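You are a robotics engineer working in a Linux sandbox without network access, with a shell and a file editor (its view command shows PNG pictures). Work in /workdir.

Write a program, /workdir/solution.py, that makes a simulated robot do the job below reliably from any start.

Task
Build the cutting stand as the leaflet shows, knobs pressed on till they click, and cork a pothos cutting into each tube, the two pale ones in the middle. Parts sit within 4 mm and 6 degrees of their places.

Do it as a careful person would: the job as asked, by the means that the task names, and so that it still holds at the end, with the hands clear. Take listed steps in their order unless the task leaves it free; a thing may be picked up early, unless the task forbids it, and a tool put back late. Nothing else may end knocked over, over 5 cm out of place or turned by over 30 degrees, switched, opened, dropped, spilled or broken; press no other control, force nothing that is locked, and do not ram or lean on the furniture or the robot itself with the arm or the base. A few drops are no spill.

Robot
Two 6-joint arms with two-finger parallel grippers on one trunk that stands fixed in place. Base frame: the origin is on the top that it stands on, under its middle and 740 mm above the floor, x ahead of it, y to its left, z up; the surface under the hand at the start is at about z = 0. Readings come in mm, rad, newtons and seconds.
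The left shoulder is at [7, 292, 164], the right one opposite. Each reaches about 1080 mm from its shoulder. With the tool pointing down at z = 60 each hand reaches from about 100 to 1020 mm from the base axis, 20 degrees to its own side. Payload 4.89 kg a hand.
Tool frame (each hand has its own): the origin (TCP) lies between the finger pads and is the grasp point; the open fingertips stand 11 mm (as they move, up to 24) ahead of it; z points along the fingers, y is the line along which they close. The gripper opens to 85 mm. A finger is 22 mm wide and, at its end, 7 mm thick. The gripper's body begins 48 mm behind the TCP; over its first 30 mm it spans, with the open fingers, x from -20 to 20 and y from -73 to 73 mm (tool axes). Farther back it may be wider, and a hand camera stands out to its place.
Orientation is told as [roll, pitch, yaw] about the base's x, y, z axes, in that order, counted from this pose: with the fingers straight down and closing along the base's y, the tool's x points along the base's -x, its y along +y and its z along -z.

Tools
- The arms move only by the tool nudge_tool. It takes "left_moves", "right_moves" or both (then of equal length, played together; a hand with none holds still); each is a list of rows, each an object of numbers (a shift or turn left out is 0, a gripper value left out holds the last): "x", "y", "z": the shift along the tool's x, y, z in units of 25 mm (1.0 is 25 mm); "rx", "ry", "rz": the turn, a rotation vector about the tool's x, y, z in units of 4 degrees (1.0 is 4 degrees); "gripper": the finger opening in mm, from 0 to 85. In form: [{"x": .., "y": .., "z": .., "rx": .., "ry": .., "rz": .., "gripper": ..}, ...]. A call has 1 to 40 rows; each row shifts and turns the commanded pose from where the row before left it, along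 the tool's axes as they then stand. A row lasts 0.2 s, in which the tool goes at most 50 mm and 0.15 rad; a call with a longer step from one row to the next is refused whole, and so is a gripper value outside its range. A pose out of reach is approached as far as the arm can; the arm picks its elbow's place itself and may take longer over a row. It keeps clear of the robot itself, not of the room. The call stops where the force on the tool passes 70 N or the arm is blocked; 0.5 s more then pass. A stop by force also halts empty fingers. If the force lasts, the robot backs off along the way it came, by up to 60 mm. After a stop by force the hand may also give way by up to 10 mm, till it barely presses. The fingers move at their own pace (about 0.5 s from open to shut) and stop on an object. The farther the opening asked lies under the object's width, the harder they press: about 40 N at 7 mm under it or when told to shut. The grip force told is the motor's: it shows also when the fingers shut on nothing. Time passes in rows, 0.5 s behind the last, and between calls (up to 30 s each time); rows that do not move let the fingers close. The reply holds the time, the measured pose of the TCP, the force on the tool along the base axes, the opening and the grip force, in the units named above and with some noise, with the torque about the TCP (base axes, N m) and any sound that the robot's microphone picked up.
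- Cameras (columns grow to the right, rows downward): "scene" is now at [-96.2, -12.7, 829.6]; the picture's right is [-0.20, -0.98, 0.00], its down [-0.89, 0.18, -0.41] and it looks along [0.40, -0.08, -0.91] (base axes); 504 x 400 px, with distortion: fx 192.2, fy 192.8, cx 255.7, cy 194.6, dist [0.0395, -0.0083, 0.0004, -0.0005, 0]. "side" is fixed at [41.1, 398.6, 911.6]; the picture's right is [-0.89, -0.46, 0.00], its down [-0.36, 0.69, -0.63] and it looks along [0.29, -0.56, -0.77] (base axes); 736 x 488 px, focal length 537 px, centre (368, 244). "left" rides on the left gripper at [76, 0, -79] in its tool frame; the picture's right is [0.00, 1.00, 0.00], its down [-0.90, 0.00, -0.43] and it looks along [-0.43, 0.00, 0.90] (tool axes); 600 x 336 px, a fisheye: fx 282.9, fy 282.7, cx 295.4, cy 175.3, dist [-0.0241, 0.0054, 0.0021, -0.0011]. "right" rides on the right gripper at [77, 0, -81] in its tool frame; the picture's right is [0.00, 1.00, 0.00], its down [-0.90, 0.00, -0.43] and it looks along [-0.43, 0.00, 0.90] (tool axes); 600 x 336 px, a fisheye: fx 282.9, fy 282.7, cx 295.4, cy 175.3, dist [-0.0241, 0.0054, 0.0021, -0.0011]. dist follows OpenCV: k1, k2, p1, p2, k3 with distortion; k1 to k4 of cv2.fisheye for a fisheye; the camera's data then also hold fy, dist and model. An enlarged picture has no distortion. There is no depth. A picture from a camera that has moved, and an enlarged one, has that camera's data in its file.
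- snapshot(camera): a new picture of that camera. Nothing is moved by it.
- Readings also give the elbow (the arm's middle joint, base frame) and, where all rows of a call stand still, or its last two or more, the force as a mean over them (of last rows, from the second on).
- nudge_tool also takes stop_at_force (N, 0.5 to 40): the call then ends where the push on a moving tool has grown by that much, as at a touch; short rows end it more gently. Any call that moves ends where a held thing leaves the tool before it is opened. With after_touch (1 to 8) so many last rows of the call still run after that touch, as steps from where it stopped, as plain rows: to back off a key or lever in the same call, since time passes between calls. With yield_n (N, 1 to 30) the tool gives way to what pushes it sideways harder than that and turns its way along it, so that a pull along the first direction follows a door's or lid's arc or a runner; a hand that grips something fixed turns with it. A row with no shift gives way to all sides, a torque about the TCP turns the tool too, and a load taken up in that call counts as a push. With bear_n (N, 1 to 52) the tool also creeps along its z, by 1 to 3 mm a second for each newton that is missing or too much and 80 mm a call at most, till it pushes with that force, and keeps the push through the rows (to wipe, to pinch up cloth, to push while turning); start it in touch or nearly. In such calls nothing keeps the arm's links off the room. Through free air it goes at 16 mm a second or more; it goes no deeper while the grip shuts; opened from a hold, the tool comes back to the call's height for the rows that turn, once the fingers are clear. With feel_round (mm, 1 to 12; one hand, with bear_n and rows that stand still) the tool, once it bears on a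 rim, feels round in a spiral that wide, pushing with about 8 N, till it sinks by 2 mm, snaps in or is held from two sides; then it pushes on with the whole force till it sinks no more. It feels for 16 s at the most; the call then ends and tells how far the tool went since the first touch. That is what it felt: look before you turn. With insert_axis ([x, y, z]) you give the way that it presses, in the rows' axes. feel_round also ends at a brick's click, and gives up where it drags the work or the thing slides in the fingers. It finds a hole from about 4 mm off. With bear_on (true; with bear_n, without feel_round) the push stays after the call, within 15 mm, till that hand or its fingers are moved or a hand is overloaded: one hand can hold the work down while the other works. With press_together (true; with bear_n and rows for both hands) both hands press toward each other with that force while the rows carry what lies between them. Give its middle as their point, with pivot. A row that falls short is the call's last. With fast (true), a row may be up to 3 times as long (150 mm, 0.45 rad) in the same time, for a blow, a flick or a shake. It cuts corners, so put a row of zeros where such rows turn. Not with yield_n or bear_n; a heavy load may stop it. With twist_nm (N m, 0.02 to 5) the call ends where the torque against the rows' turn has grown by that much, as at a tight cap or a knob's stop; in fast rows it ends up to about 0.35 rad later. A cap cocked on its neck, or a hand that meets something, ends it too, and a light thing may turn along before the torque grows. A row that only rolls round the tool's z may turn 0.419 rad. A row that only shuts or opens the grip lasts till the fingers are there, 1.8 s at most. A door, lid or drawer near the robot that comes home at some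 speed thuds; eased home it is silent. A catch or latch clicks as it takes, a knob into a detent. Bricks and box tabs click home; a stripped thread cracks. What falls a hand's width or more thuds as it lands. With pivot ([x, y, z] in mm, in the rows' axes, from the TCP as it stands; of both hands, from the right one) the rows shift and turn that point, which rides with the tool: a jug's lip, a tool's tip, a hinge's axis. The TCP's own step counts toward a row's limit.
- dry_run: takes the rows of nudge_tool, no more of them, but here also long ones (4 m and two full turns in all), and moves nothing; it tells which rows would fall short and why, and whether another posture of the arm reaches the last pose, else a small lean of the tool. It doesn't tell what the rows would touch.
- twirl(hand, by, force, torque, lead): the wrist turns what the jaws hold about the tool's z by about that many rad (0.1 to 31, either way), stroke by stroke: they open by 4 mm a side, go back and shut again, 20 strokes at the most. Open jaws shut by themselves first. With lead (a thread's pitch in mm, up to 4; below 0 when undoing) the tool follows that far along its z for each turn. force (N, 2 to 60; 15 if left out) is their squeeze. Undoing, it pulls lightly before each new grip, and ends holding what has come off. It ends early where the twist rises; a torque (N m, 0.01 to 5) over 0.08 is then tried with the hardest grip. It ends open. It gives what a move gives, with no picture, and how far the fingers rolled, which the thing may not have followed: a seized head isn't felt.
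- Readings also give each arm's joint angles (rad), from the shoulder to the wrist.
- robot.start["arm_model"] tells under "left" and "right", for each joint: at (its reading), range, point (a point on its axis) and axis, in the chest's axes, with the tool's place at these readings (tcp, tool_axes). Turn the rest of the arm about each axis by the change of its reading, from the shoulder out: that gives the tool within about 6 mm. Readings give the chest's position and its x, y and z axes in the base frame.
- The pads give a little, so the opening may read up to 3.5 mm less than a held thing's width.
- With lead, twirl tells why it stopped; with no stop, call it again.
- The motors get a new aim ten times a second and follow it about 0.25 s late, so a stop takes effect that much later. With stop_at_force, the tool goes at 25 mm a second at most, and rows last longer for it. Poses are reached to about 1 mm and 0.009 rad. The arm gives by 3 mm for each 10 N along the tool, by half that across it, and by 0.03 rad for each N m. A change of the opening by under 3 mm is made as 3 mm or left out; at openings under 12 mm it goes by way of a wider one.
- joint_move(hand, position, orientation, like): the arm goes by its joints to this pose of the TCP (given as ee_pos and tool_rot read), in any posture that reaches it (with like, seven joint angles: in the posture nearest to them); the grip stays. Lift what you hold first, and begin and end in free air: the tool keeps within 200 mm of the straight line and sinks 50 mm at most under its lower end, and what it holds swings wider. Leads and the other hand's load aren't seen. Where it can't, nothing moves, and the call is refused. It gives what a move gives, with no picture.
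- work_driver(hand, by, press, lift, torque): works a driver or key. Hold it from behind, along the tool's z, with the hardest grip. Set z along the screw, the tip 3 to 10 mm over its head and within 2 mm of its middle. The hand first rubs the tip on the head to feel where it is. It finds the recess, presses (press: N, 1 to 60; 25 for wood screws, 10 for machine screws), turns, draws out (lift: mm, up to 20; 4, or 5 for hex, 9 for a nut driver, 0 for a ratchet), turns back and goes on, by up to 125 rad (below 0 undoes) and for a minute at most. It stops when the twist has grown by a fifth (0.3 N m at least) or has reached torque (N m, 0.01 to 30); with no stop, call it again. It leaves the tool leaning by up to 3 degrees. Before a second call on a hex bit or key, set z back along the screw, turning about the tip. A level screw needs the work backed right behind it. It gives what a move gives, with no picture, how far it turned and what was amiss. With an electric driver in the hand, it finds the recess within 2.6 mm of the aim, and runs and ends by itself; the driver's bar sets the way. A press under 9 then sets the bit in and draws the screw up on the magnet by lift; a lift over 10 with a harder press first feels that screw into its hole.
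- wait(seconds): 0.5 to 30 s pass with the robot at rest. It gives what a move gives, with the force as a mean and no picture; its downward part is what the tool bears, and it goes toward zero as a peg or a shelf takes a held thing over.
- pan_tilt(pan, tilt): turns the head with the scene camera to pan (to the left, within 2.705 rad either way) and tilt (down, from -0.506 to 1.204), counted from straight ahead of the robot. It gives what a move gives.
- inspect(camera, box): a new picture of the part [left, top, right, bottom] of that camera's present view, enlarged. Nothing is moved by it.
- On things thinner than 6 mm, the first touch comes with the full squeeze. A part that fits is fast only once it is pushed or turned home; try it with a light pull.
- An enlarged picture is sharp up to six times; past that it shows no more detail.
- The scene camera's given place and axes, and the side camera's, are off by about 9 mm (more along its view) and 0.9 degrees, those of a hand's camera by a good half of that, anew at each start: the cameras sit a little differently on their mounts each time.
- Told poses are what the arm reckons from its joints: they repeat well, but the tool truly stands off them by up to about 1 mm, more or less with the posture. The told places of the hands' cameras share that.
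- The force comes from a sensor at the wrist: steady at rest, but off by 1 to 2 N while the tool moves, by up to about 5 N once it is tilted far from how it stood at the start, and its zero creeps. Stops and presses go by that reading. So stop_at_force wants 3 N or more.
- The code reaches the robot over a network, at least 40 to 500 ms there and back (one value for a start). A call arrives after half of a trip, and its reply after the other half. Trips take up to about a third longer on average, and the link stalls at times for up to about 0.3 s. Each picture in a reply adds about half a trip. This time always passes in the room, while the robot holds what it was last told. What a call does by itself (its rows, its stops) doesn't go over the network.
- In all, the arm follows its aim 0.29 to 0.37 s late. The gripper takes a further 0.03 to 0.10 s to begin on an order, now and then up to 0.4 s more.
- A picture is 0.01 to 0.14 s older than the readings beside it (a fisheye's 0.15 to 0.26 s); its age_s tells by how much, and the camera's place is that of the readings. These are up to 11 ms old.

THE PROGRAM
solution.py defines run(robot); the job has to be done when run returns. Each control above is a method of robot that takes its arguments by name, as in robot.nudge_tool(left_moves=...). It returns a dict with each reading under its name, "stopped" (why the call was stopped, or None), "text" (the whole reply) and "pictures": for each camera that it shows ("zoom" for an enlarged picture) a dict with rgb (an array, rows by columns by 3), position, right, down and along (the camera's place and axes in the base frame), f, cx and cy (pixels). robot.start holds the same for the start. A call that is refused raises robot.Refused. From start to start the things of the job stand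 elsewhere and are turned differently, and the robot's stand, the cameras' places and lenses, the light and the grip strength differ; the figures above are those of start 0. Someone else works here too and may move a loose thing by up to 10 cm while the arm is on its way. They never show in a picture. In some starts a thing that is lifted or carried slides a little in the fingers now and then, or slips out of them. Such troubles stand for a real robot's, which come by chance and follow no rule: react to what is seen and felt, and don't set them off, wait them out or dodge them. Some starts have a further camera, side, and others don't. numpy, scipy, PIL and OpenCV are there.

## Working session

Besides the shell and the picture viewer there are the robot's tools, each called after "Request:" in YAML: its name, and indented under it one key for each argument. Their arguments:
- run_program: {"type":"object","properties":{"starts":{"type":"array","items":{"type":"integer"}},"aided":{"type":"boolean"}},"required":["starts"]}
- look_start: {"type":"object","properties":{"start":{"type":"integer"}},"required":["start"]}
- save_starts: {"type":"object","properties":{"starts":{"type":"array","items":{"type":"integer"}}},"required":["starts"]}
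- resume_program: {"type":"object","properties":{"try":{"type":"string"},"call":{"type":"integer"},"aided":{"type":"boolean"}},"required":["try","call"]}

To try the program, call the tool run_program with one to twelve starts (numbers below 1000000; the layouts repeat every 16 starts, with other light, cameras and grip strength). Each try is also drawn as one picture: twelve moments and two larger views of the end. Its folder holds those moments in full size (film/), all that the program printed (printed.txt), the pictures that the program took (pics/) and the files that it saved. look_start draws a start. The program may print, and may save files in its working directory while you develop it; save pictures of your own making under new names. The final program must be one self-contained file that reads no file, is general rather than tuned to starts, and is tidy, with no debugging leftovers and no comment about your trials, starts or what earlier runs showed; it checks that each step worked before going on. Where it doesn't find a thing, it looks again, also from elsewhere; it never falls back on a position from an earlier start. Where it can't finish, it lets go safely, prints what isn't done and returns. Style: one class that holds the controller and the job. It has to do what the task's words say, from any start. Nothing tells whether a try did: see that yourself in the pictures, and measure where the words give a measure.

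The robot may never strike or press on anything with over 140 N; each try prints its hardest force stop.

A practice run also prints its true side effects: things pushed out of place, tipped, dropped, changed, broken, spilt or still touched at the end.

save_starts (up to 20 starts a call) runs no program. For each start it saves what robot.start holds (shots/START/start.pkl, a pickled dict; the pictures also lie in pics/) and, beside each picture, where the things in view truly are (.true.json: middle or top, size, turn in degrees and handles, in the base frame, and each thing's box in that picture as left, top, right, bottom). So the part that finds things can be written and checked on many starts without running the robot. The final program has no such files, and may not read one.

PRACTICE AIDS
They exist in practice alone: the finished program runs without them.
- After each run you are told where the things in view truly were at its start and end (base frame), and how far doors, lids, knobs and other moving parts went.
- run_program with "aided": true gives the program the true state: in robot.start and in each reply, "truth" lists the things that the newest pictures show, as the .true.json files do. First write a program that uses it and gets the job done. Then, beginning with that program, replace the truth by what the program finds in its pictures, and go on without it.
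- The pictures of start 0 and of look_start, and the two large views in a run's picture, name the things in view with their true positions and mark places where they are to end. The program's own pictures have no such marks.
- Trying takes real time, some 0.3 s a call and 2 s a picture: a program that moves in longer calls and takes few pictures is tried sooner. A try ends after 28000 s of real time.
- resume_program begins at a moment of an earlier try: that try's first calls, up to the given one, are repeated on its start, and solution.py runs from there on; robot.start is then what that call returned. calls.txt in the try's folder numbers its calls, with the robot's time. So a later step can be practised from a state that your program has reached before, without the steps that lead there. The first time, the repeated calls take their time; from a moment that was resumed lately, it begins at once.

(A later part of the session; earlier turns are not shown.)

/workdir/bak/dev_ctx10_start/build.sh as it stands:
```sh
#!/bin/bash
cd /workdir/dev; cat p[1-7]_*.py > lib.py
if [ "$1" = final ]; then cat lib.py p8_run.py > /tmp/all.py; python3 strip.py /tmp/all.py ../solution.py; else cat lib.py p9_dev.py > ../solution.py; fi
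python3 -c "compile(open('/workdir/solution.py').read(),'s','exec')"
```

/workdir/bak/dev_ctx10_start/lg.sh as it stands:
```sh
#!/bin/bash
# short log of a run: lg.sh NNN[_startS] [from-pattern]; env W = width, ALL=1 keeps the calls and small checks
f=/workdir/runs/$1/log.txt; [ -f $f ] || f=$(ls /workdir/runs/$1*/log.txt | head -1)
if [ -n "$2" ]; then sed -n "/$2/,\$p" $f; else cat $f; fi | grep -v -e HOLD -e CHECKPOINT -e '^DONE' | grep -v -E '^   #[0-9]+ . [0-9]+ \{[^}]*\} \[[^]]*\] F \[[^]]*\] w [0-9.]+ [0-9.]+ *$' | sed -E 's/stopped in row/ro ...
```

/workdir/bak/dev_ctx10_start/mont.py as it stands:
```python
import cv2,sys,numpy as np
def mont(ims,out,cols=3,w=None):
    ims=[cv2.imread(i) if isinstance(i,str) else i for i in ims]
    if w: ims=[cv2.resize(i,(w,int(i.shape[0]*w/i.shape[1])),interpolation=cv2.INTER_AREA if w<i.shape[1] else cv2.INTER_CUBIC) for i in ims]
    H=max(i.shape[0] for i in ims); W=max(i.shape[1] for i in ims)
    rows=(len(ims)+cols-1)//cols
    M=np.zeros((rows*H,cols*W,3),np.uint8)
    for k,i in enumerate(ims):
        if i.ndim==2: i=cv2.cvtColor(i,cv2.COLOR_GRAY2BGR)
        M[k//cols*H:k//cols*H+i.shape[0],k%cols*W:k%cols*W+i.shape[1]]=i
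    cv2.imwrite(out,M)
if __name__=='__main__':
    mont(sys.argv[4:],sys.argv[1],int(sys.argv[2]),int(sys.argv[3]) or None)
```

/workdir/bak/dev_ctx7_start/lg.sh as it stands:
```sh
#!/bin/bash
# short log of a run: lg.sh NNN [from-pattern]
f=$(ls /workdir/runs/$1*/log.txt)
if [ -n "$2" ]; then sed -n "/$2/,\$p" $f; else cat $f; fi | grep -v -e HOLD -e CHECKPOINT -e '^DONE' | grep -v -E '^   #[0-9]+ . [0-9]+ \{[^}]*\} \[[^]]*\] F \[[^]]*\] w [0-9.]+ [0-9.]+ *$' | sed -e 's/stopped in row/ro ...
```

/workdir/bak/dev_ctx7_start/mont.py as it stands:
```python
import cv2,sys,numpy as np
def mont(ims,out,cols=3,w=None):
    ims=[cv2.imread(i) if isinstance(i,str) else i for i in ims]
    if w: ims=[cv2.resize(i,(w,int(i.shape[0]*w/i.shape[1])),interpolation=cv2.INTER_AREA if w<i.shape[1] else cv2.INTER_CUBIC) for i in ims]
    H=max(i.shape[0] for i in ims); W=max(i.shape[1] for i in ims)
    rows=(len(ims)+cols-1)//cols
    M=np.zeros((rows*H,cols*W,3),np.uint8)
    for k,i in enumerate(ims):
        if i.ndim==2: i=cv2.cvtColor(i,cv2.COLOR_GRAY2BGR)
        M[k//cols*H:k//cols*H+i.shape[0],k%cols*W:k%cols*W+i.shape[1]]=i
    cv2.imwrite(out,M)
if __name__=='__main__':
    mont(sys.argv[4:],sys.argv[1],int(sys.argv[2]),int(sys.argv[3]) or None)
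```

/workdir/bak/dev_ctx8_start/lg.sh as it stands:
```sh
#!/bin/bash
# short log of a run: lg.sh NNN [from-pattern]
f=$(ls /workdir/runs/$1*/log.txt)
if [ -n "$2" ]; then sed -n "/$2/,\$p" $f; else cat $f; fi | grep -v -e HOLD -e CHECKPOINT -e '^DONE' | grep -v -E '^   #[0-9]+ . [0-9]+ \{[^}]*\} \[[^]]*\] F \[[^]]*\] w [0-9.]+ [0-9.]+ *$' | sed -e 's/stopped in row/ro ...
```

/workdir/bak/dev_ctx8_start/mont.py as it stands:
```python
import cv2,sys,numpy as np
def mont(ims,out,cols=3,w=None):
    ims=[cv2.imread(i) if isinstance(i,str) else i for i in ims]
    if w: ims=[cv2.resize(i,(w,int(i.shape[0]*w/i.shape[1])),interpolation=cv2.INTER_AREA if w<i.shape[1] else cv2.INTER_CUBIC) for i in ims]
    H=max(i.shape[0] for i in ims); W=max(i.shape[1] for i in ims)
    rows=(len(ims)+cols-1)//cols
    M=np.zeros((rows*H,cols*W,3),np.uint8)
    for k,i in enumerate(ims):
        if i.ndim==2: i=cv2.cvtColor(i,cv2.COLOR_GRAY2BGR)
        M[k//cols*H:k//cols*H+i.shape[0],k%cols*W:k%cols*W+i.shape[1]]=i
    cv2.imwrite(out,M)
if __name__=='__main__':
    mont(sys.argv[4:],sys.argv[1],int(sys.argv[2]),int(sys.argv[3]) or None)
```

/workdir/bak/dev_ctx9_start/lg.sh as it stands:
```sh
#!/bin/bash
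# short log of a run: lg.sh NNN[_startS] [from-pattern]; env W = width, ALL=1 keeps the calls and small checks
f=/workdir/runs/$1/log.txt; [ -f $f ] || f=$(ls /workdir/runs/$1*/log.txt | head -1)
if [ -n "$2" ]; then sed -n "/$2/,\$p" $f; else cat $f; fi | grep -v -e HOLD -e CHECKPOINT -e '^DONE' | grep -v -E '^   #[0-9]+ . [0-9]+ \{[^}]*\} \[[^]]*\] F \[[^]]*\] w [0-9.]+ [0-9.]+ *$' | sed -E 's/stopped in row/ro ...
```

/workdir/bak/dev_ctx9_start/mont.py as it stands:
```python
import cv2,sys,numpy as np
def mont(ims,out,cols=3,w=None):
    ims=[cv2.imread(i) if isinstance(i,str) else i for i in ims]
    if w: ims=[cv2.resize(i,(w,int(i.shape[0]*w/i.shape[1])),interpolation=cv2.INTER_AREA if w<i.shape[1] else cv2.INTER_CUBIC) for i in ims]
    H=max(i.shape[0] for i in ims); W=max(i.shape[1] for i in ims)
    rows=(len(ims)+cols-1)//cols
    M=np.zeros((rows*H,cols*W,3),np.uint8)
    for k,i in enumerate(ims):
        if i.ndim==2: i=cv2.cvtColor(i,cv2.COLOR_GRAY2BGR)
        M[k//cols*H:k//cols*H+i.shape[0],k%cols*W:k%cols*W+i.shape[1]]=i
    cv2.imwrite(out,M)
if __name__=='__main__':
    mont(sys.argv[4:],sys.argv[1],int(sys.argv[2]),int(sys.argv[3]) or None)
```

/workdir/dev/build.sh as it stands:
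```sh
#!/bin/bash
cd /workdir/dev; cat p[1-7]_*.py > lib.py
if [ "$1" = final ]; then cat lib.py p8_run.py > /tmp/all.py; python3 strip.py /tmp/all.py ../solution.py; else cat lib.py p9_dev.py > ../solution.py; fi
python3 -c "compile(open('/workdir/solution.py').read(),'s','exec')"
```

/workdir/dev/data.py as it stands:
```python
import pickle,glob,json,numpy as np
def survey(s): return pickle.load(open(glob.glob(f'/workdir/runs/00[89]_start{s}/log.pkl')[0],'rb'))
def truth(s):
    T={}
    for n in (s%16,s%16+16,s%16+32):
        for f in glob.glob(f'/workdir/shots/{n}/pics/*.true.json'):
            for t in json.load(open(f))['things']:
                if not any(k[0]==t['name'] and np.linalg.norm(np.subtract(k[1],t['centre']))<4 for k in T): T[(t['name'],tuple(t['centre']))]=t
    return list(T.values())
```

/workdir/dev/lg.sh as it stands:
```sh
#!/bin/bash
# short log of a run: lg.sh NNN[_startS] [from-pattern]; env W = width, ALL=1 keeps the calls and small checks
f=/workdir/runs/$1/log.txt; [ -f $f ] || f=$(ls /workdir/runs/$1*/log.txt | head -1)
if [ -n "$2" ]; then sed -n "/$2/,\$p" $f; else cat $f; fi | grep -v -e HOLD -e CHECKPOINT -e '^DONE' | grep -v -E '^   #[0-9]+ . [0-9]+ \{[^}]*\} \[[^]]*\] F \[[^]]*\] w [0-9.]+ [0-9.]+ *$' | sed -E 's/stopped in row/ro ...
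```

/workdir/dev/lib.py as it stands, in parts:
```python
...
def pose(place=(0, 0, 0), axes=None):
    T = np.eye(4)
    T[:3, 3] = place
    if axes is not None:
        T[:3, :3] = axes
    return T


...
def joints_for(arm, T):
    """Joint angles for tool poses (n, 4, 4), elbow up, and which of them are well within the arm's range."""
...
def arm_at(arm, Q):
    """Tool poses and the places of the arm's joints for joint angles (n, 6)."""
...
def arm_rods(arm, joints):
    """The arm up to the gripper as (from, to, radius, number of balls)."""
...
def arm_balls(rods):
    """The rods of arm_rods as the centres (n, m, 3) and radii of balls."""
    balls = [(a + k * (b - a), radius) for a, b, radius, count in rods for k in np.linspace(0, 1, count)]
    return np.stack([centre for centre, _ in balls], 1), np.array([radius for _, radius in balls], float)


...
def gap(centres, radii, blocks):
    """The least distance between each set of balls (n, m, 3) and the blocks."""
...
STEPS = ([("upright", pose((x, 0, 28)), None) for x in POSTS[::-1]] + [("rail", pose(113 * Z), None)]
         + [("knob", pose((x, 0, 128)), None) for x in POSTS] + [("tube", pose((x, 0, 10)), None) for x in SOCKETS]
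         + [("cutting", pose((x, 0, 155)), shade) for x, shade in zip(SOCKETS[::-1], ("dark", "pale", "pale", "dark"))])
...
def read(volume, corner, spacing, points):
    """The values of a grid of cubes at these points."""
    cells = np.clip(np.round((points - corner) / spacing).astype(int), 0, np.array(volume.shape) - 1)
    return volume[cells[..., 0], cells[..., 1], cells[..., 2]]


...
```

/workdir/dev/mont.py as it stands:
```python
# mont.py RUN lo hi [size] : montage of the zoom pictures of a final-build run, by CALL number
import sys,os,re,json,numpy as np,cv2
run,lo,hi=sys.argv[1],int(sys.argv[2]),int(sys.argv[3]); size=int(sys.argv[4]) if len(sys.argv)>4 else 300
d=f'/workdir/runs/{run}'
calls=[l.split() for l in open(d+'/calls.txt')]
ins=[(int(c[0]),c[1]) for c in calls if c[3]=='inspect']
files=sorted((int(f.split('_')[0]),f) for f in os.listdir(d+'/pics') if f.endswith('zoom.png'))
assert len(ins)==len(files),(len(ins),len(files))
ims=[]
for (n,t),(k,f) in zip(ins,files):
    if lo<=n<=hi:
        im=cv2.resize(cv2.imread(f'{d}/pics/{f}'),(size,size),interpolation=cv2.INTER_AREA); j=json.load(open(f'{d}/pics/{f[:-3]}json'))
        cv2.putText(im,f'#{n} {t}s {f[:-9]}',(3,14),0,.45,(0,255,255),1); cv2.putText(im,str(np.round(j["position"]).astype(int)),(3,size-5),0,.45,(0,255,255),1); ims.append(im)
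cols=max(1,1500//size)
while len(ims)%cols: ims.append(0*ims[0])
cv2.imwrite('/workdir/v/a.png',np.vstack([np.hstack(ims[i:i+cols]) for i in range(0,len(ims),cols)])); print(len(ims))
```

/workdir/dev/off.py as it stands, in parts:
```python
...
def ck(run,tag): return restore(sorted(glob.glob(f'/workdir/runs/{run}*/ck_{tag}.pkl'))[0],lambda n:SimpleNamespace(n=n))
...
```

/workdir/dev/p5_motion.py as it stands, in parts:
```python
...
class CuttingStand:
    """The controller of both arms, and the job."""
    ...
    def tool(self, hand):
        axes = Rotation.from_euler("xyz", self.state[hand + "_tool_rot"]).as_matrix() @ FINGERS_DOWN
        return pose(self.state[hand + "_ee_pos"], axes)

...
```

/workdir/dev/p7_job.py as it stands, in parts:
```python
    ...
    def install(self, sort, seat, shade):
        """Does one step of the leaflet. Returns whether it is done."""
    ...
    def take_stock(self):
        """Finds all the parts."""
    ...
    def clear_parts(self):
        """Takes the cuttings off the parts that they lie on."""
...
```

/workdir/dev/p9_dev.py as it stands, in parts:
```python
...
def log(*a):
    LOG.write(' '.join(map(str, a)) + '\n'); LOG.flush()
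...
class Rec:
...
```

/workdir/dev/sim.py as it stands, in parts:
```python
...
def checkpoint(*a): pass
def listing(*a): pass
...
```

View /workdir/v/a.png

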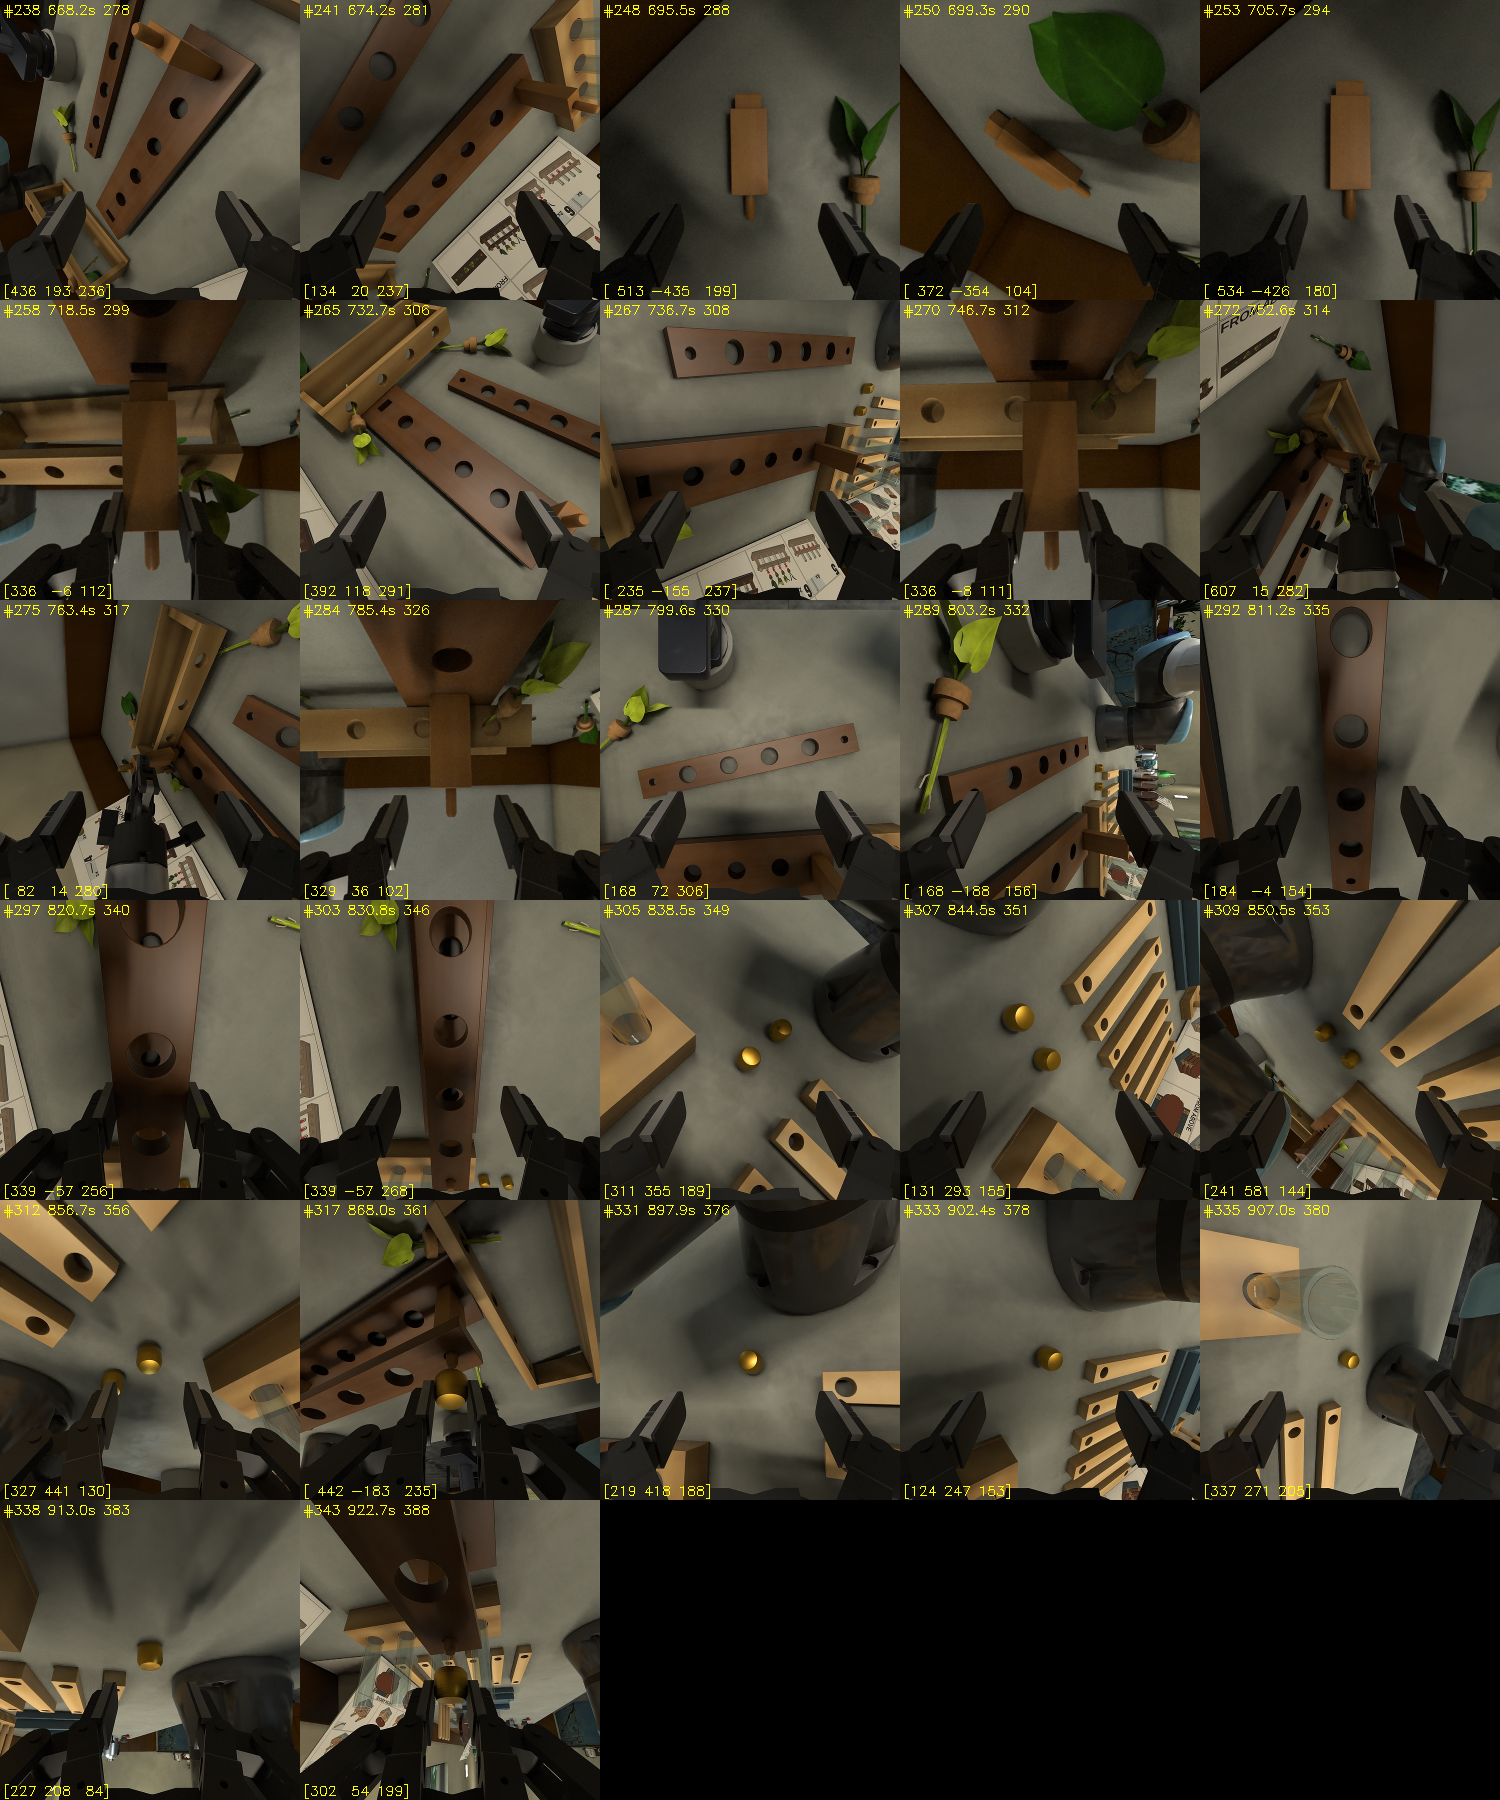

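```bash
cd /workdir && python dev/mont.py 043_start103 112 240 300; awk '$1>=112 && $1<=240' runs/043_start103/calls.txt | awk '{printf "%s:%s%s ", $1,$2,substr($4,1,1)} END{print ""}'
```

```text
30
112:304.4n 113:305.4n 114:307.0n 115:308.2n 116:310.0n 117:322.6n 118:325.4n 119:326.5n 120:328.1n 121:335.6n 122:335.9i 123:342.6n 124:342.7i 125:345.7n 126:345.8i 127:353.4n 128:361.1n 129:361.2i 130:364.2n 131:365.4n 132:367.1n 133:368.0n 134:369.7n 135:370.8n 136:372.6n 137:385.4n 138:388.1n 139:389.3n 140:390.9n 141:399.3n 142:399.4i 143:404.1n 144:404.2i 145:406.8n 146:411.4n 147:411.5i 148:414.5n 149:416.3n 150:418.1n 151:424.7n 152:424.8i 153:426.2n 154:427.2n 155:430.4n 156:431.6n 157:433.1n 158:433.2i 159:439.7n 160:439.8i 161:443.5n 162:443.6i 163:453.6n 164:454.7n 165:459.5n 166:459.6i 167:462.8n 168:464.7n 169:466.4n 170:475.8n 171:478.8n 172:479.9n 173:481.5n 174:486.2n 175:486.3i 176:490.7n 177:490.8i 178:493.6n 179:497.9n 180:497.9i 181:500.6n 182:501.6n 183:503.2n 184:508.0n 185:508.1i 186:512.5n 187:512.6i 188:515.4n 189:519.6n 190:519.7i 191:522.7n 192:525.1n 193:526.5n 194:531.6n 195:531.7i 196:533.2n 197:534.3n 198:535.5n 199:536.5n 200:541.5n 201:545.9n 202:545.9i 203:550.3n 204:550.4i 205:555.3n 206:560.1n 207:560.2i 208:567.1n 209:567.2i 210:570.8n 211:570.9i 212:576.2n 213:577.2n 214:578.4n 215:579.6n 216:597.0n 217:597.9n 218:602.9n 219:607.1n 220:607.2i 221:611.5n 222:611.6i 223:616.4n 224:621.2n 225:621.3i 226:628.0n 227:628.1i 228:631.7n 229:631.8i 230:637.2n 231:638.2n 232:639.3n 233:640.6n 234:658.0n 235:658.9n 236:663.9n 237:668.1n 238:668.2i 239:670.0n 240:674.1n 
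```

View /workdir/v/a.png

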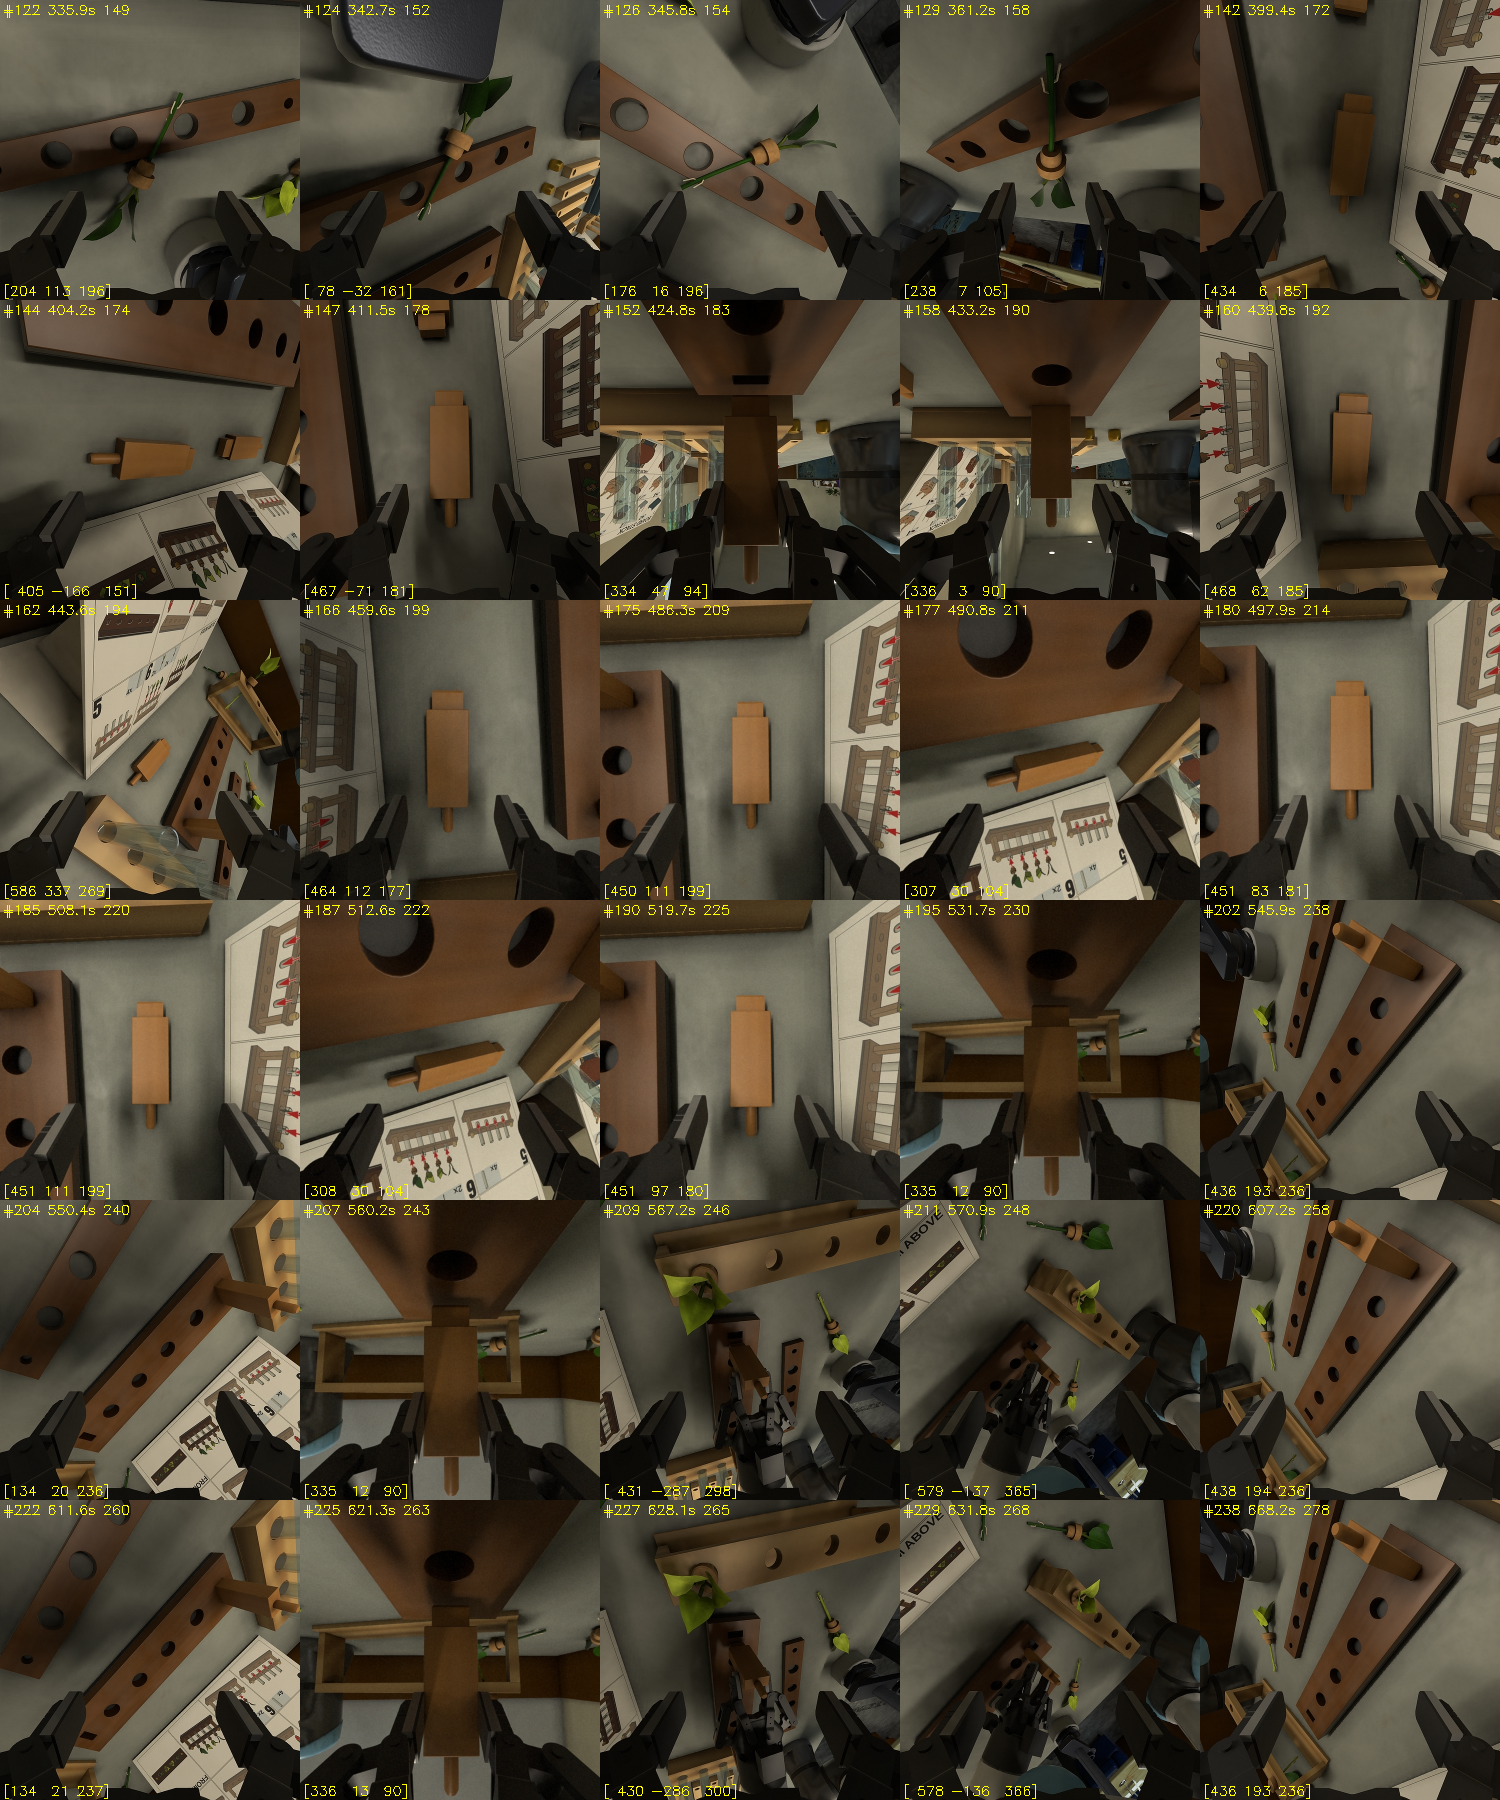

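```bash
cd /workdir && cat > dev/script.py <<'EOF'
job=CuttingStand(Rec(robot,0))
job.take_stock(); job.clear_parts()
for k in range(2):
    log('STEP',k); job.install(*STEPS[k]); checkpoint(job,f's{k}')
EOF
dev/build.sh; grep -n "checkpoint(" dev/p7_job.py
```

```text
628:            listing(self); checkpoint(self, 'stock')
630:            checkpoint(self, 'clear')
633:                checkpoint(self, f's{12 - len(undone)}')
```

Request:
run_program:
  starts: [103]
  aided: true

```text
start 103: the program ran to its end; ended at 558 s after 204 calls; force stops 0; side effects: none; picture: runs/044_start103/film.png
truly, at the start (base frame, mm): stand plinth middle [335.0, 19.0, 14.0], turned -87.0 degrees; wooden upright middle [467.0, 133.0, 9.0], turned 87.0 degrees; wooden upright middle [467.0, -56.0, 9.0], turned -96.0 degrees; tube rail middle [168.0, 72.0, 8.0], turned 102.0 degrees; glass tube middle [304.0, 277.0, 79.0], turned 93.0 degrees; glass tube middle [360.0, 280.0, 79.0], turned 93.0 degrees; glass tube middle [416.0, 283.0, 79.0], turned 93.0 degrees; glass tube middle [472.0, 286.0, 79.0], turned 93.0 degrees; dark pothos cutting middle [123.0, 87.0, 19.0], turned -114.0 degrees; pale pothos cutting middle [201.0, -110.0, 28.0], turned -103.0 degrees; pale pothos cutting middle [404.0, -233.0, 101.0], turned -156.0 degrees; dark pothos cutting middle [448.0, -341.0, 14.0], turned 128.0 degrees; brass knob middle [186.0, 358.0, 12.0], turned 96.0 degrees; brass knob middle [240.0, 355.0, 12.0], turned -135.0 degrees; cutting stand leaflet middle [624.0, 34.0, 133.0], turned -91.0 degrees; spacer batten middle [382.0, 530.0, 10.0], turned 180.0 degrees
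truly, at the end (base frame, mm): stand plinth middle [335.0, 19.0, 14.0], turned -87.0 degrees; wooden upright middle [344.0, -135.0, 76.0], turned -86.0 degrees; wooden upright middle [325.0, 174.0, 76.0], turned 93.0 degrees; tube rail middle [168.0, 72.0, 8.0], turned 102.0 degrees; glass tube middle [304.0, 277.0, 79.0], turned 93.0 degrees; glass tube middle [360.0, 280.0, 79.0], turned 93.0 degrees; glass tube middle [416.0, 283.0, 79.0], turned 93.0 degrees; glass tube middle [472.0, 286.0, 79.0], turned 93.0 degrees; dark pothos cutting middle [555.0, -441.0, 14.0], turned -180.0 degrees; pale pothos cutting middle [121.0, -137.0, 19.0], turned 17.0 degrees; pale pothos cutting middle [404.0, -233.0, 101.0], turned -156.0 degrees; dark pothos cutting middle [448.0, -341.0, 14.0], turned 128.0 degrees; brass knob middle [186.0, 358.0, 12.0], turned 96.0 degrees; brass knob middle [240.0, 355.0, 12.0], turned -135.0 degrees; cutting holder middle [306.0, -260.0, 51.0], turned -74.0 degrees; cutting stand leaflet middle [624.0, 34.0, 133.0], turned -91.0 degrees
```

```bash
cd /workdir; W=260 ALL=1 dev/lg.sh 044_start103 "STEP 1" | head -60; diff <(cut -d' ' -f1,4 runs/044_start103/calls.txt) <(cut -d' ' -f1,4 runs/043_start103/calls.txt) | head -5
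```

```text
STEP 1
 examine upright 8 (465.4 85.7 9.0|z 0.05 1.00 0.00) 0.96 [0.4 0.1]
ASIDE upright 8 1.76
 reach upright 8 right w 36 58 tilt 72 (468.5 143.8 28.0|z -0.02 -0.31 -0.95) score 1.76 [ 0. 0. 60.]
 no way to the grasp
 examine upright 8 (465.3 85.6 9.0|z 0.05 1.00 0.00) 0.98 [0.1 0.1]
ASIDE upright 8 1.76
 reach upright 8 left w 36 58 tilt 72 (468.4 143.7 28.0|z -0.02 -0.31 -0.95) score 1.76 [ 0. 0. 60.]
 in place 0.95
 #164 l 10 {'stop_at_force': 4} [450.1, 98.8, 27.9] F [1.0, 0.1, 2.1] w 36.0 38.9 row 10 (left hand): FORCE
 set down upright 8 (450.0 40.0 9.0|z 0.00 1.00 0.00)
 examine upright 8 (450.5 39.8 9.0|z -0.00 1.00 0.00) 0.93 [0.6 0. ]
 reach upright 8 right w 36 58 tilt 60 (450.5 102.8 28.1|z 0.00 -0.50 -0.87) score 3.67 [ 0. 0. 60.]
 in place 0.95
 track plinth 2 0.56 [ 0.02 -0.04 0.06]
 bias [-0.6 -0.8 -1.1]
 #183 r 15 {'stop_at_force': 8} [343.5, -114.7, 107.9] F [4.3, 1.5, -2.1] w 36.0 39.1 row 5 (right hand): FORCE
 left to go 16.0 [0.5 0.6]
 follow plinth 2 (334.9 19.0 0.0|z 0.00 0.00 1.00) 0.9 [0.2 0.1]
 track plinth 2 0.51 [-0. 0.01 0.03]
 see hold 3 0.73 [ 0.3 0.4 0.7 -0. -0.1 0.4] [(0.73, 0), (0.67, 4), (0.51, 11), (0.42, 30), (0.41, 24), (0.28, 49), (0.23, 44), (0.24, 64), (0.16, 56), (0.17, 80), (0.23, 76)]
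 bias [-0.6 -0.8 -0.3]
 #201 r 15 {'stop_at_force': 8} [342.9, -114.8, 92.2] F [5.1, 1.1, -1.9] w 36.0 38.9 row 14 (right hand): FORCE
 left to go -0.4 [-0.1 0.4]
 seated upright 8 1 0.83 [-0.3 -0.1 0.5 -0. -0.1 0.1]
real 540
52,58c52,58
< 52 nudge_tool
< 53 inspect
< 54 nudge_tool
< 55 inspect
```

```bash
cd /workdir && cat > dev/script.py <<'EOF'
pickle.dump(robot.start,open('start.pkl','wb'))
print(robot.start['text'][:1500])
EOF
```

```text
(no output)
```

Request:
resume_program:
  try: "043_start103"
  call: 192
  aided: true

```text
start 103: the program ran to its end; ended at 525 s after 0 calls; force stops 0; side effects: cs cutting2 broken; cs upright0 is still touched; picture: runs/045_start103/film.png
truly, at the start (base frame, mm): stand plinth middle [335.0, 19.0, 14.0], turned -87.0 degrees; wooden upright middle [467.0, 133.0, 9.0], turned 87.0 degrees; wooden upright middle [467.0, -56.0, 9.0], turned -96.0 degrees; tube rail middle [168.0, 72.0, 8.0], turned 102.0 degrees; glass tube middle [304.0, 277.0, 79.0], turned 93.0 degrees; glass tube middle [360.0, 280.0, 79.0], turned 93.0 degrees; glass tube middle [416.0, 283.0, 79.0], turned 93.0 degrees; glass tube middle [472.0, 286.0, 79.0], turned 93.0 degrees; dark pothos cutting middle [123.0, 87.0, 19.0], turned -114.0 degrees; pale pothos cutting middle [201.0, -110.0, 28.0], turned -103.0 degrees; pale pothos cutting middle [404.0, -233.0, 101.0], turned -156.0 degrees; dark pothos cutting middle [448.0, -341.0, 14.0], turned 128.0 degrees; brass knob middle [186.0, 358.0, 12.0], turned 96.0 degrees; brass knob middle [240.0, 355.0, 12.0], turned -135.0 degrees; cutting stand leaflet middle [624.0, 34.0, 133.0], turned -91.0 degrees; spacer batten middle [382.0, 530.0, 10.0], turned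 180.0 degrees
truly, at the end (base frame, mm): stand plinth middle [335.0, 19.0, 14.0], turned -87.0 degrees; wooden upright middle [456.0, 120.0, 27.0], turned 34.0 degrees; wooden upright middle [326.0, 174.0, 76.0], turned 93.0 degrees; tube rail middle [167.0, 72.0, 8.0], turned 102.0 degrees; glass tube middle [304.0, 277.0, 79.0], turned 93.0 degrees; glass tube middle [360.0, 280.0, 79.0], turned 93.0 degrees; glass tube middle [416.0, 283.0, 79.0], turned 93.0 degrees; glass tube middle [472.0, 286.0, 79.0], turned 93.0 degrees; dark pothos cutting middle [597.0, -266.0, 14.0], turned 47.0 degrees; pale pothos cutting middle [121.0, -136.0, 19.0], turned 16.0 degrees; pale pothos cutting middle [398.0, -244.0, 94.0], turned -173.0 degrees; dark pothos cutting middle [448.0, -341.0, 14.0], turned 128.0 degrees; brass knob middle [186.0, 358.0, 12.0], turned 96.0 degrees; brass knob middle [240.0, 355.0, 12.0], turned -135.0 degrees; cutting stand leaflet middle [624.0, 34.0, 133.0], turned -91.0 degrees; tube holder middle [388.0, 282.0, 21.0], turned -87.0 degrees
time_s: 525.1
left_ee_pos: [296.1, 399.4, 576.8]
left_tool_rot: [-0.005, 0.0, 0.503]
left_wrist_force: [0.7, -0.2, 0.2]
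left_mean force: [0.68, -0.37, 0.31]
left_torque: [0.06, 0.1, 0.01]
left_grip_width: 85.2
left_finger_force: 0.0
left_joint angles: [-0.52, -0.456, 0.0, 1.255, 0.801, 1.566, -0.017]
left_elbow: [-98.9, 320.9, 546.1]
right_ee_pos: [455.8, 103.6, 49.2]
right_tool_rot: [0.023, 0.538, -1.555]
right_wrist_force: [-2.1, -1.1, 0.9]
right_mean force: [-2.19, -1.17, 1.5]
right_torque: [0.03, -0.21, -0.16]
right_grip_width: 36.0
right_finger_force: 39.3
right_joint angles: [0.553, 0.51, 0.0, 1.969, 2.794, 1.129, 2.187]
right_elbow: [233.0, -305.0, 535.0]
right joints allow a turn about the tool's z of: [0.873, -5.236]
the right forearm leant on something, up to 78 N
chest position: [0.2, 0.1, 164.3]
chest axes: [[1.0, 0.0, 0.0], [0.0, 1.0, 0.0], [0.0, 0.0, 1.0]]
head pan, tilt: [0.009, 1.093]
hardest press of base, trunk or arm so far: 77 N
stops so far: 2
stopped in row 1 (right hand): the arm was blocked (forearm on something outside); the commanded pose is now the measured one
```

```bash
cd /workdir && cat dev/off.py && cat > /tmp/a.py <<'EOF'
exec(open('/workdir/dev/off.py').read())
job=ck('044_start103','s0') if 'ck' in globals() else None
st=pickle.load(open('/workdir/runs/045_start103/start.pkl','rb'))
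print({k:v for k,v in st.items() if k.startswith('right')})
EOF
python /tmp/a.py
```

```text
# offline preamble: loads the built program
import sys; sys.path.insert(0,'/workdir/dev')
exec(compile(open('/workdir/solution.py').read(),'/workdir/solution.py','exec'))
from mont import mont
from data import *
LOG=sys.stdout
def show(view,gamma=0.7): return (255*(np.clip(view.rgb[...,::-1],0,255)/255.)**gamma*(0.6+0.4*view.seen[...,None])).astype('u1').copy()
def dots(im,uv,col,sc=1):
    for u in np.round((uv+0.5)*sc-0.5).astype(int):
        if 0<=u[0]<im.shape[1] and 0<=u[1]<im.shape[0]: im[u[1],u[0]]=col
def replies(run):
    out=[]; f=open(sorted(glob.glob(f'/workdir/runs/{run}*/replies.pkl'))[0],'rb')
    try:
        while 1: out.append(pickle.load(f))
    except EOFError: return out
def ck(run,tag): return restore(sorted(glob.glob(f'/workdir/runs/{run}*/ck_{tag}.pkl'))[0],lambda n:SimpleNamespace(n=n))
def reshoot(job,R,n,without=()):
    i=[k for k,e in enumerate(R) if e[0]==n][0]; _,name,k,rep=R[i]
    j=max(q for q in range(i) if R[q][1]=='nudge_tool'); job.state=R[j][3]; job.aim={h:job.tool(h) for h in HANDS}
    job.robot=SimpleNamespace(inspect=lambda **kw:rep,n=n); return job.shoot(k['camera'],without)
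def shots(R,a,b): return [n for n,name,k,r in R if name=='inspect' and a<=n<=b]
def tr(R,n,word): return [(t['centre'],t['yaw'],t['tilt']) for e in R if e[0]==n for t in e[3].get('truth',[]) if word in t['name']]
def draw(im,v,shape,T,col=(0,255,0)):
    dots(im,project(v,outline(shape,T,v,3)[0])[0],col); return im
def pic(R,n,size=450):
    r=[e for e in R if e[0]==n][0][3]; im=r['pictures']['zoom']['rgb'][...,::-1].copy()
    im=(255*(im/255.)**0.7).astype('u1'); cv2.putText(im,str(n),(10,30),0,1,(0,0,255),2); return cv2.resize(im,(size,size),interpolation=cv2.INTER_AREA)
def grid(ims,cols=4,out='/workdir/v/a.png'):
    ims=list(ims)
    while len(ims)%cols: ims.append(ims[0]*0)
    cv2.imwrite(out,np.vstack([np.hstack(ims[i:i+cols]) for i in range(0,len(ims),cols)]))
class End(Exception): pass
class Replay:
    """feeds recorded replies after call n; raises End after call `until`"""
    class Refused(Exception): pass
    def __init__(s,R,n,until=1e9): s.R={e[0]:e for e in R}; s.n=n; s.until=until
    def __getattr__(s,name):
        def call(**k):
            if s.n+1>s.until or s.n+1 not in s.R: raise End(name,k)
            s.n+=1; e=s.R[s.n]
            if e[1]!=name or set(e[2])!=set(k): raise End('differs',s.n,name,e[1])
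            return e[3]
        return call
def replay(run,tag,until=1e9):
    R=replies(run); job=ck(run,tag); job.robot=Replay(R,job.robot.n,until); return job,RTraceback (most recent call last):
  File "/tmp/a.py", line 1, in <module>
    exec(open('/workdir/dev/off.py').read())
    ~~~~^^^^^^^^^^^^^^^^^^^^^^^^^^^^^^^^^^^^
  File "<string>", line 4, in <module>
  File "/workdir/dev/mont.py", line 3, in <module>
    run,lo,hi=sys.argv[1],int(sys.argv[2]),int(sys.argv[3]); size=int(sys.argv[4]) if len(sys.argv)>4 else 300
              ~~~~~~~~^^^
IndexError: list index out of range
```

```bash
cd /workdir && mv dev/mont.py dev/fmont.py && cp bak/dev_ctx10_start/mont.py dev/mont.py && cat dev/mont.py | head -20; cat > /tmp/a.py <<'EOF'
exec(open('/workdir/dev/off.py').read())
job=ck('044_start103','s0')
st=pickle.load(open('/workdir/runs/045_start103/start.pkl','rb'))
listing(job)
print([ (t['name'],t['centre'],t['tilt']) for t in st['truth'] if 'cutting' in t['name']])
arm=job.arms['right']
for dz in (0,-21):
    job.state=st; T=job.tool('right'); T=T@pose((0,0,-dz*1.0)) 
    Q=joints_for(arm,T[None])[0]; print(T[:3,3],Q.round(3), st['right_joint angles'])
    j=arm_at(arm,Q)[1]; rods=arm_rods(arm,j)
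    for a,b,r,n in rods:
        c,rad=arm_balls([(a,b,r,30)])
        g=sorted((round(gap(c,rad,bl)[0],1),k) for k,bl in job.blocks.items() if bl and k not in('trunk','guard'))
        print(a[0].round(),b[0].round(),r,g[:3])
EOF
python /tmp/a.py
```

```text
import cv2,sys,numpy as np
def mont(ims,out,cols=3,w=None):
    ims=[cv2.imread(i) if isinstance(i,str) else i for i in ims]
    if w: ims=[cv2.resize(i,(w,int(i.shape[0]*w/i.shape[1])),interpolation=cv2.INTER_AREA if w<i.shape[1] else cv2.INTER_CUBIC) for i in ims]
    H=max(i.shape[0] for i in ims); W=max(i.shape[1] for i in ims)
    rows=(len(ims)+cols-1)//cols
    M=np.zeros((rows*H,cols*W,3),np.uint8)
    for k,i in enumerate(ims):
        if i.ndim==2: i=cv2.cvtColor(i,cv2.COLOR_GRAY2BGR)
        M[k//cols*H:k//cols*H+i.shape[0],k%cols*W:k%cols*W+i.shape[1]]=i
    cv2.imwrite(out,M)
if __name__=='__main__':
    mont(sys.argv[4:],sys.argv[1],int(sys.argv[2]),int(sys.argv[3]) or None)
  * holder 0  (305.8 -261.3 0.0|z 0.00 0.00 1.00|yaw 15.9) 
  * rack 1  (388.2 281.8 0.0|z 0.00 0.00 1.00|yaw 2.8) 
  * plinth 2  (334.8 19.1 0.0|z 0.00 0.00 1.00|yaw 93.4) 
  * rail 7  (167.9 71.5 0.0|z 0.00 0.00 1.00|yaw 102.3) 
  * upright 8  (465.5 86.1 9.0|z 0.05 1.00 0.00|yaw 87.0) 
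  * upright 9  (325.6 173.9 28.0|z 0.00 0.00 1.00|yaw 93.4) plinth 2
  * knob 10  (186.7 357.7 0.0|z 0.00 0.00 1.00|yaw -0.0) 
  * knob 11  (240.1 356.0 0.0|z 0.00 0.00 1.00|yaw 0.0) 
  * cutting 12 pale (120.0 -140.0 17.0|z -0.70 0.70 0.12|yaw -45.0) 
  * cutting 13 dark (540.0 -440.0 25.0|z 0.00 0.99 0.12|yaw -90.0) 
  * cutting 14 dark (451.9 -338.5 13.1|z -0.69 -0.72 0.11|yaw 46.4) 
  * cutting 15 pale (409.3 -231.7 102.0|z -0.00 0.00 1.00|yaw -30.7) holder 0
[('dark pothos cutting', [597.0, -266.0, 14.0], 84), ('pale pothos cutting', [121.0, -136.0, 19.0], 85), ('pale pothos cutting', [398.0, -244.0, 94.0], 10), ('dark pothos cutting', [448.0, -341.0, 14.0], 84), ('cutting stand leaflet', [624.0, 34.0, 133.0], 0)]
[455.8 103.6  49.2] [[0.553 0.51  1.97  2.798 1.128 2.186]] [0.553, 0.51, 0.0, 1.969, 2.794, 1.129, 2.187]
[  23. -360.  164.] [ -21. -288.  164.] 62 [(np.float64(102.3), 'top'), (np.float64(1000.0), 'cutting 12'), (np.float64(1000.0), 'cutting 13')]
[ -12. -302.  164.] [ 164. -193.  535.] 50 [(np.float64(129.1), 'holder 0'), (np.float64(1000.0), 'cutting 12'), (np.float64(1000.0), 'cutting 13')]
[ 158. -183.  535.] [ 232. -302.  535.] 62 [(np.float64(1000.0), 'cutting 12'), (np.float64(1000.0), 'cutting 13'), (np.float64(1000.0), 'cutting 14')]
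[ 233. -305.  535.] [ 448. -172.  210.] 50 [(np.float64(-3.4), 'cutting 15'), (np.float64(61.7), 'holder 0'), (np.float64(1000.0), 'cutting 12')]
[ 450. -197.  226.] [371. -70. 226.] 44 [(np.float64(-2.5), 'cutting 15'), (np.float64(79.9), 'holder 0'), (np.float64(1000.0), 'cutting 12')]
[357. -79. 220.] [452. -20. 257.] 43 [(np.float64(92.2), 'cutting 15'), (np.float64(1000.0), 'cutting 12'), (np.float64(1000.0), 'cutting 13')]
[452. -30. 272.] [453.  18. 193.] 42 [(np.float64(1000.0), 'cutting 12'), (np.float64(1000.0), 'cutting 13'), (np.float64(1000.0), 'cutting 14')]
[456.11296791 114.36425086  31.17132965] [[0.569 0.561 1.952 2.837 1.133 2.203]] [0.553, 0.51, 0.0, 1.969, 2.794, 1.129, 2.187]
[  22. -361.  164.] [ -23. -289.  164.] 62 [(np.float64(102.3), 'top'), (np.float64(1000.0), 'cutting 12'), (np.float64(1000.0), 'cutting 13')]
[ -14. -304.  164.] [ 176. -182.  524.] 50 [(np.float64(129.7), 'holder 0'), (np.float64(1000.0), 'cutting 12'), (np.float64(1000.0), 'cutting 13')]
[ 170. -172.  524.] [ 245. -290.  524.] 62 [(np.float64(1000.0), 'cutting 12'), (np.float64(1000.0), 'cutting 13'), (np.float64(1000.0), 'cutting 14')]
[ 247. -292.  524.] [ 451. -162.  191.] 50 [(np.float64(-4.4), 'cutting 15'), (np.float64(47.1), 'holder 0'), (np.float64(1000.0), 'cutting 12')]
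[ 453. -186.  207.] [373. -61. 207.] 44 [(np.float64(-5.3), 'cutting 15'), (np.float64(62.2), 'holder 0'), (np.float64(1000.0), 'cutting 12')]
[358. -70. 201.] [453. -10. 239.] 43 [(np.float64(1000.0), 'cutting 12'), (np.float64(1000.0), 'cutting 13'), (np.float64(1000.0), 'cutting 14')]
[452. -19. 254.] [454.  29. 175.] 42 [(np.float64(1000.0), 'cutting 12'), (np.float64(1000.0), 'cutting 13'), (np.float64(1000.0), 'cutting 14')]
```

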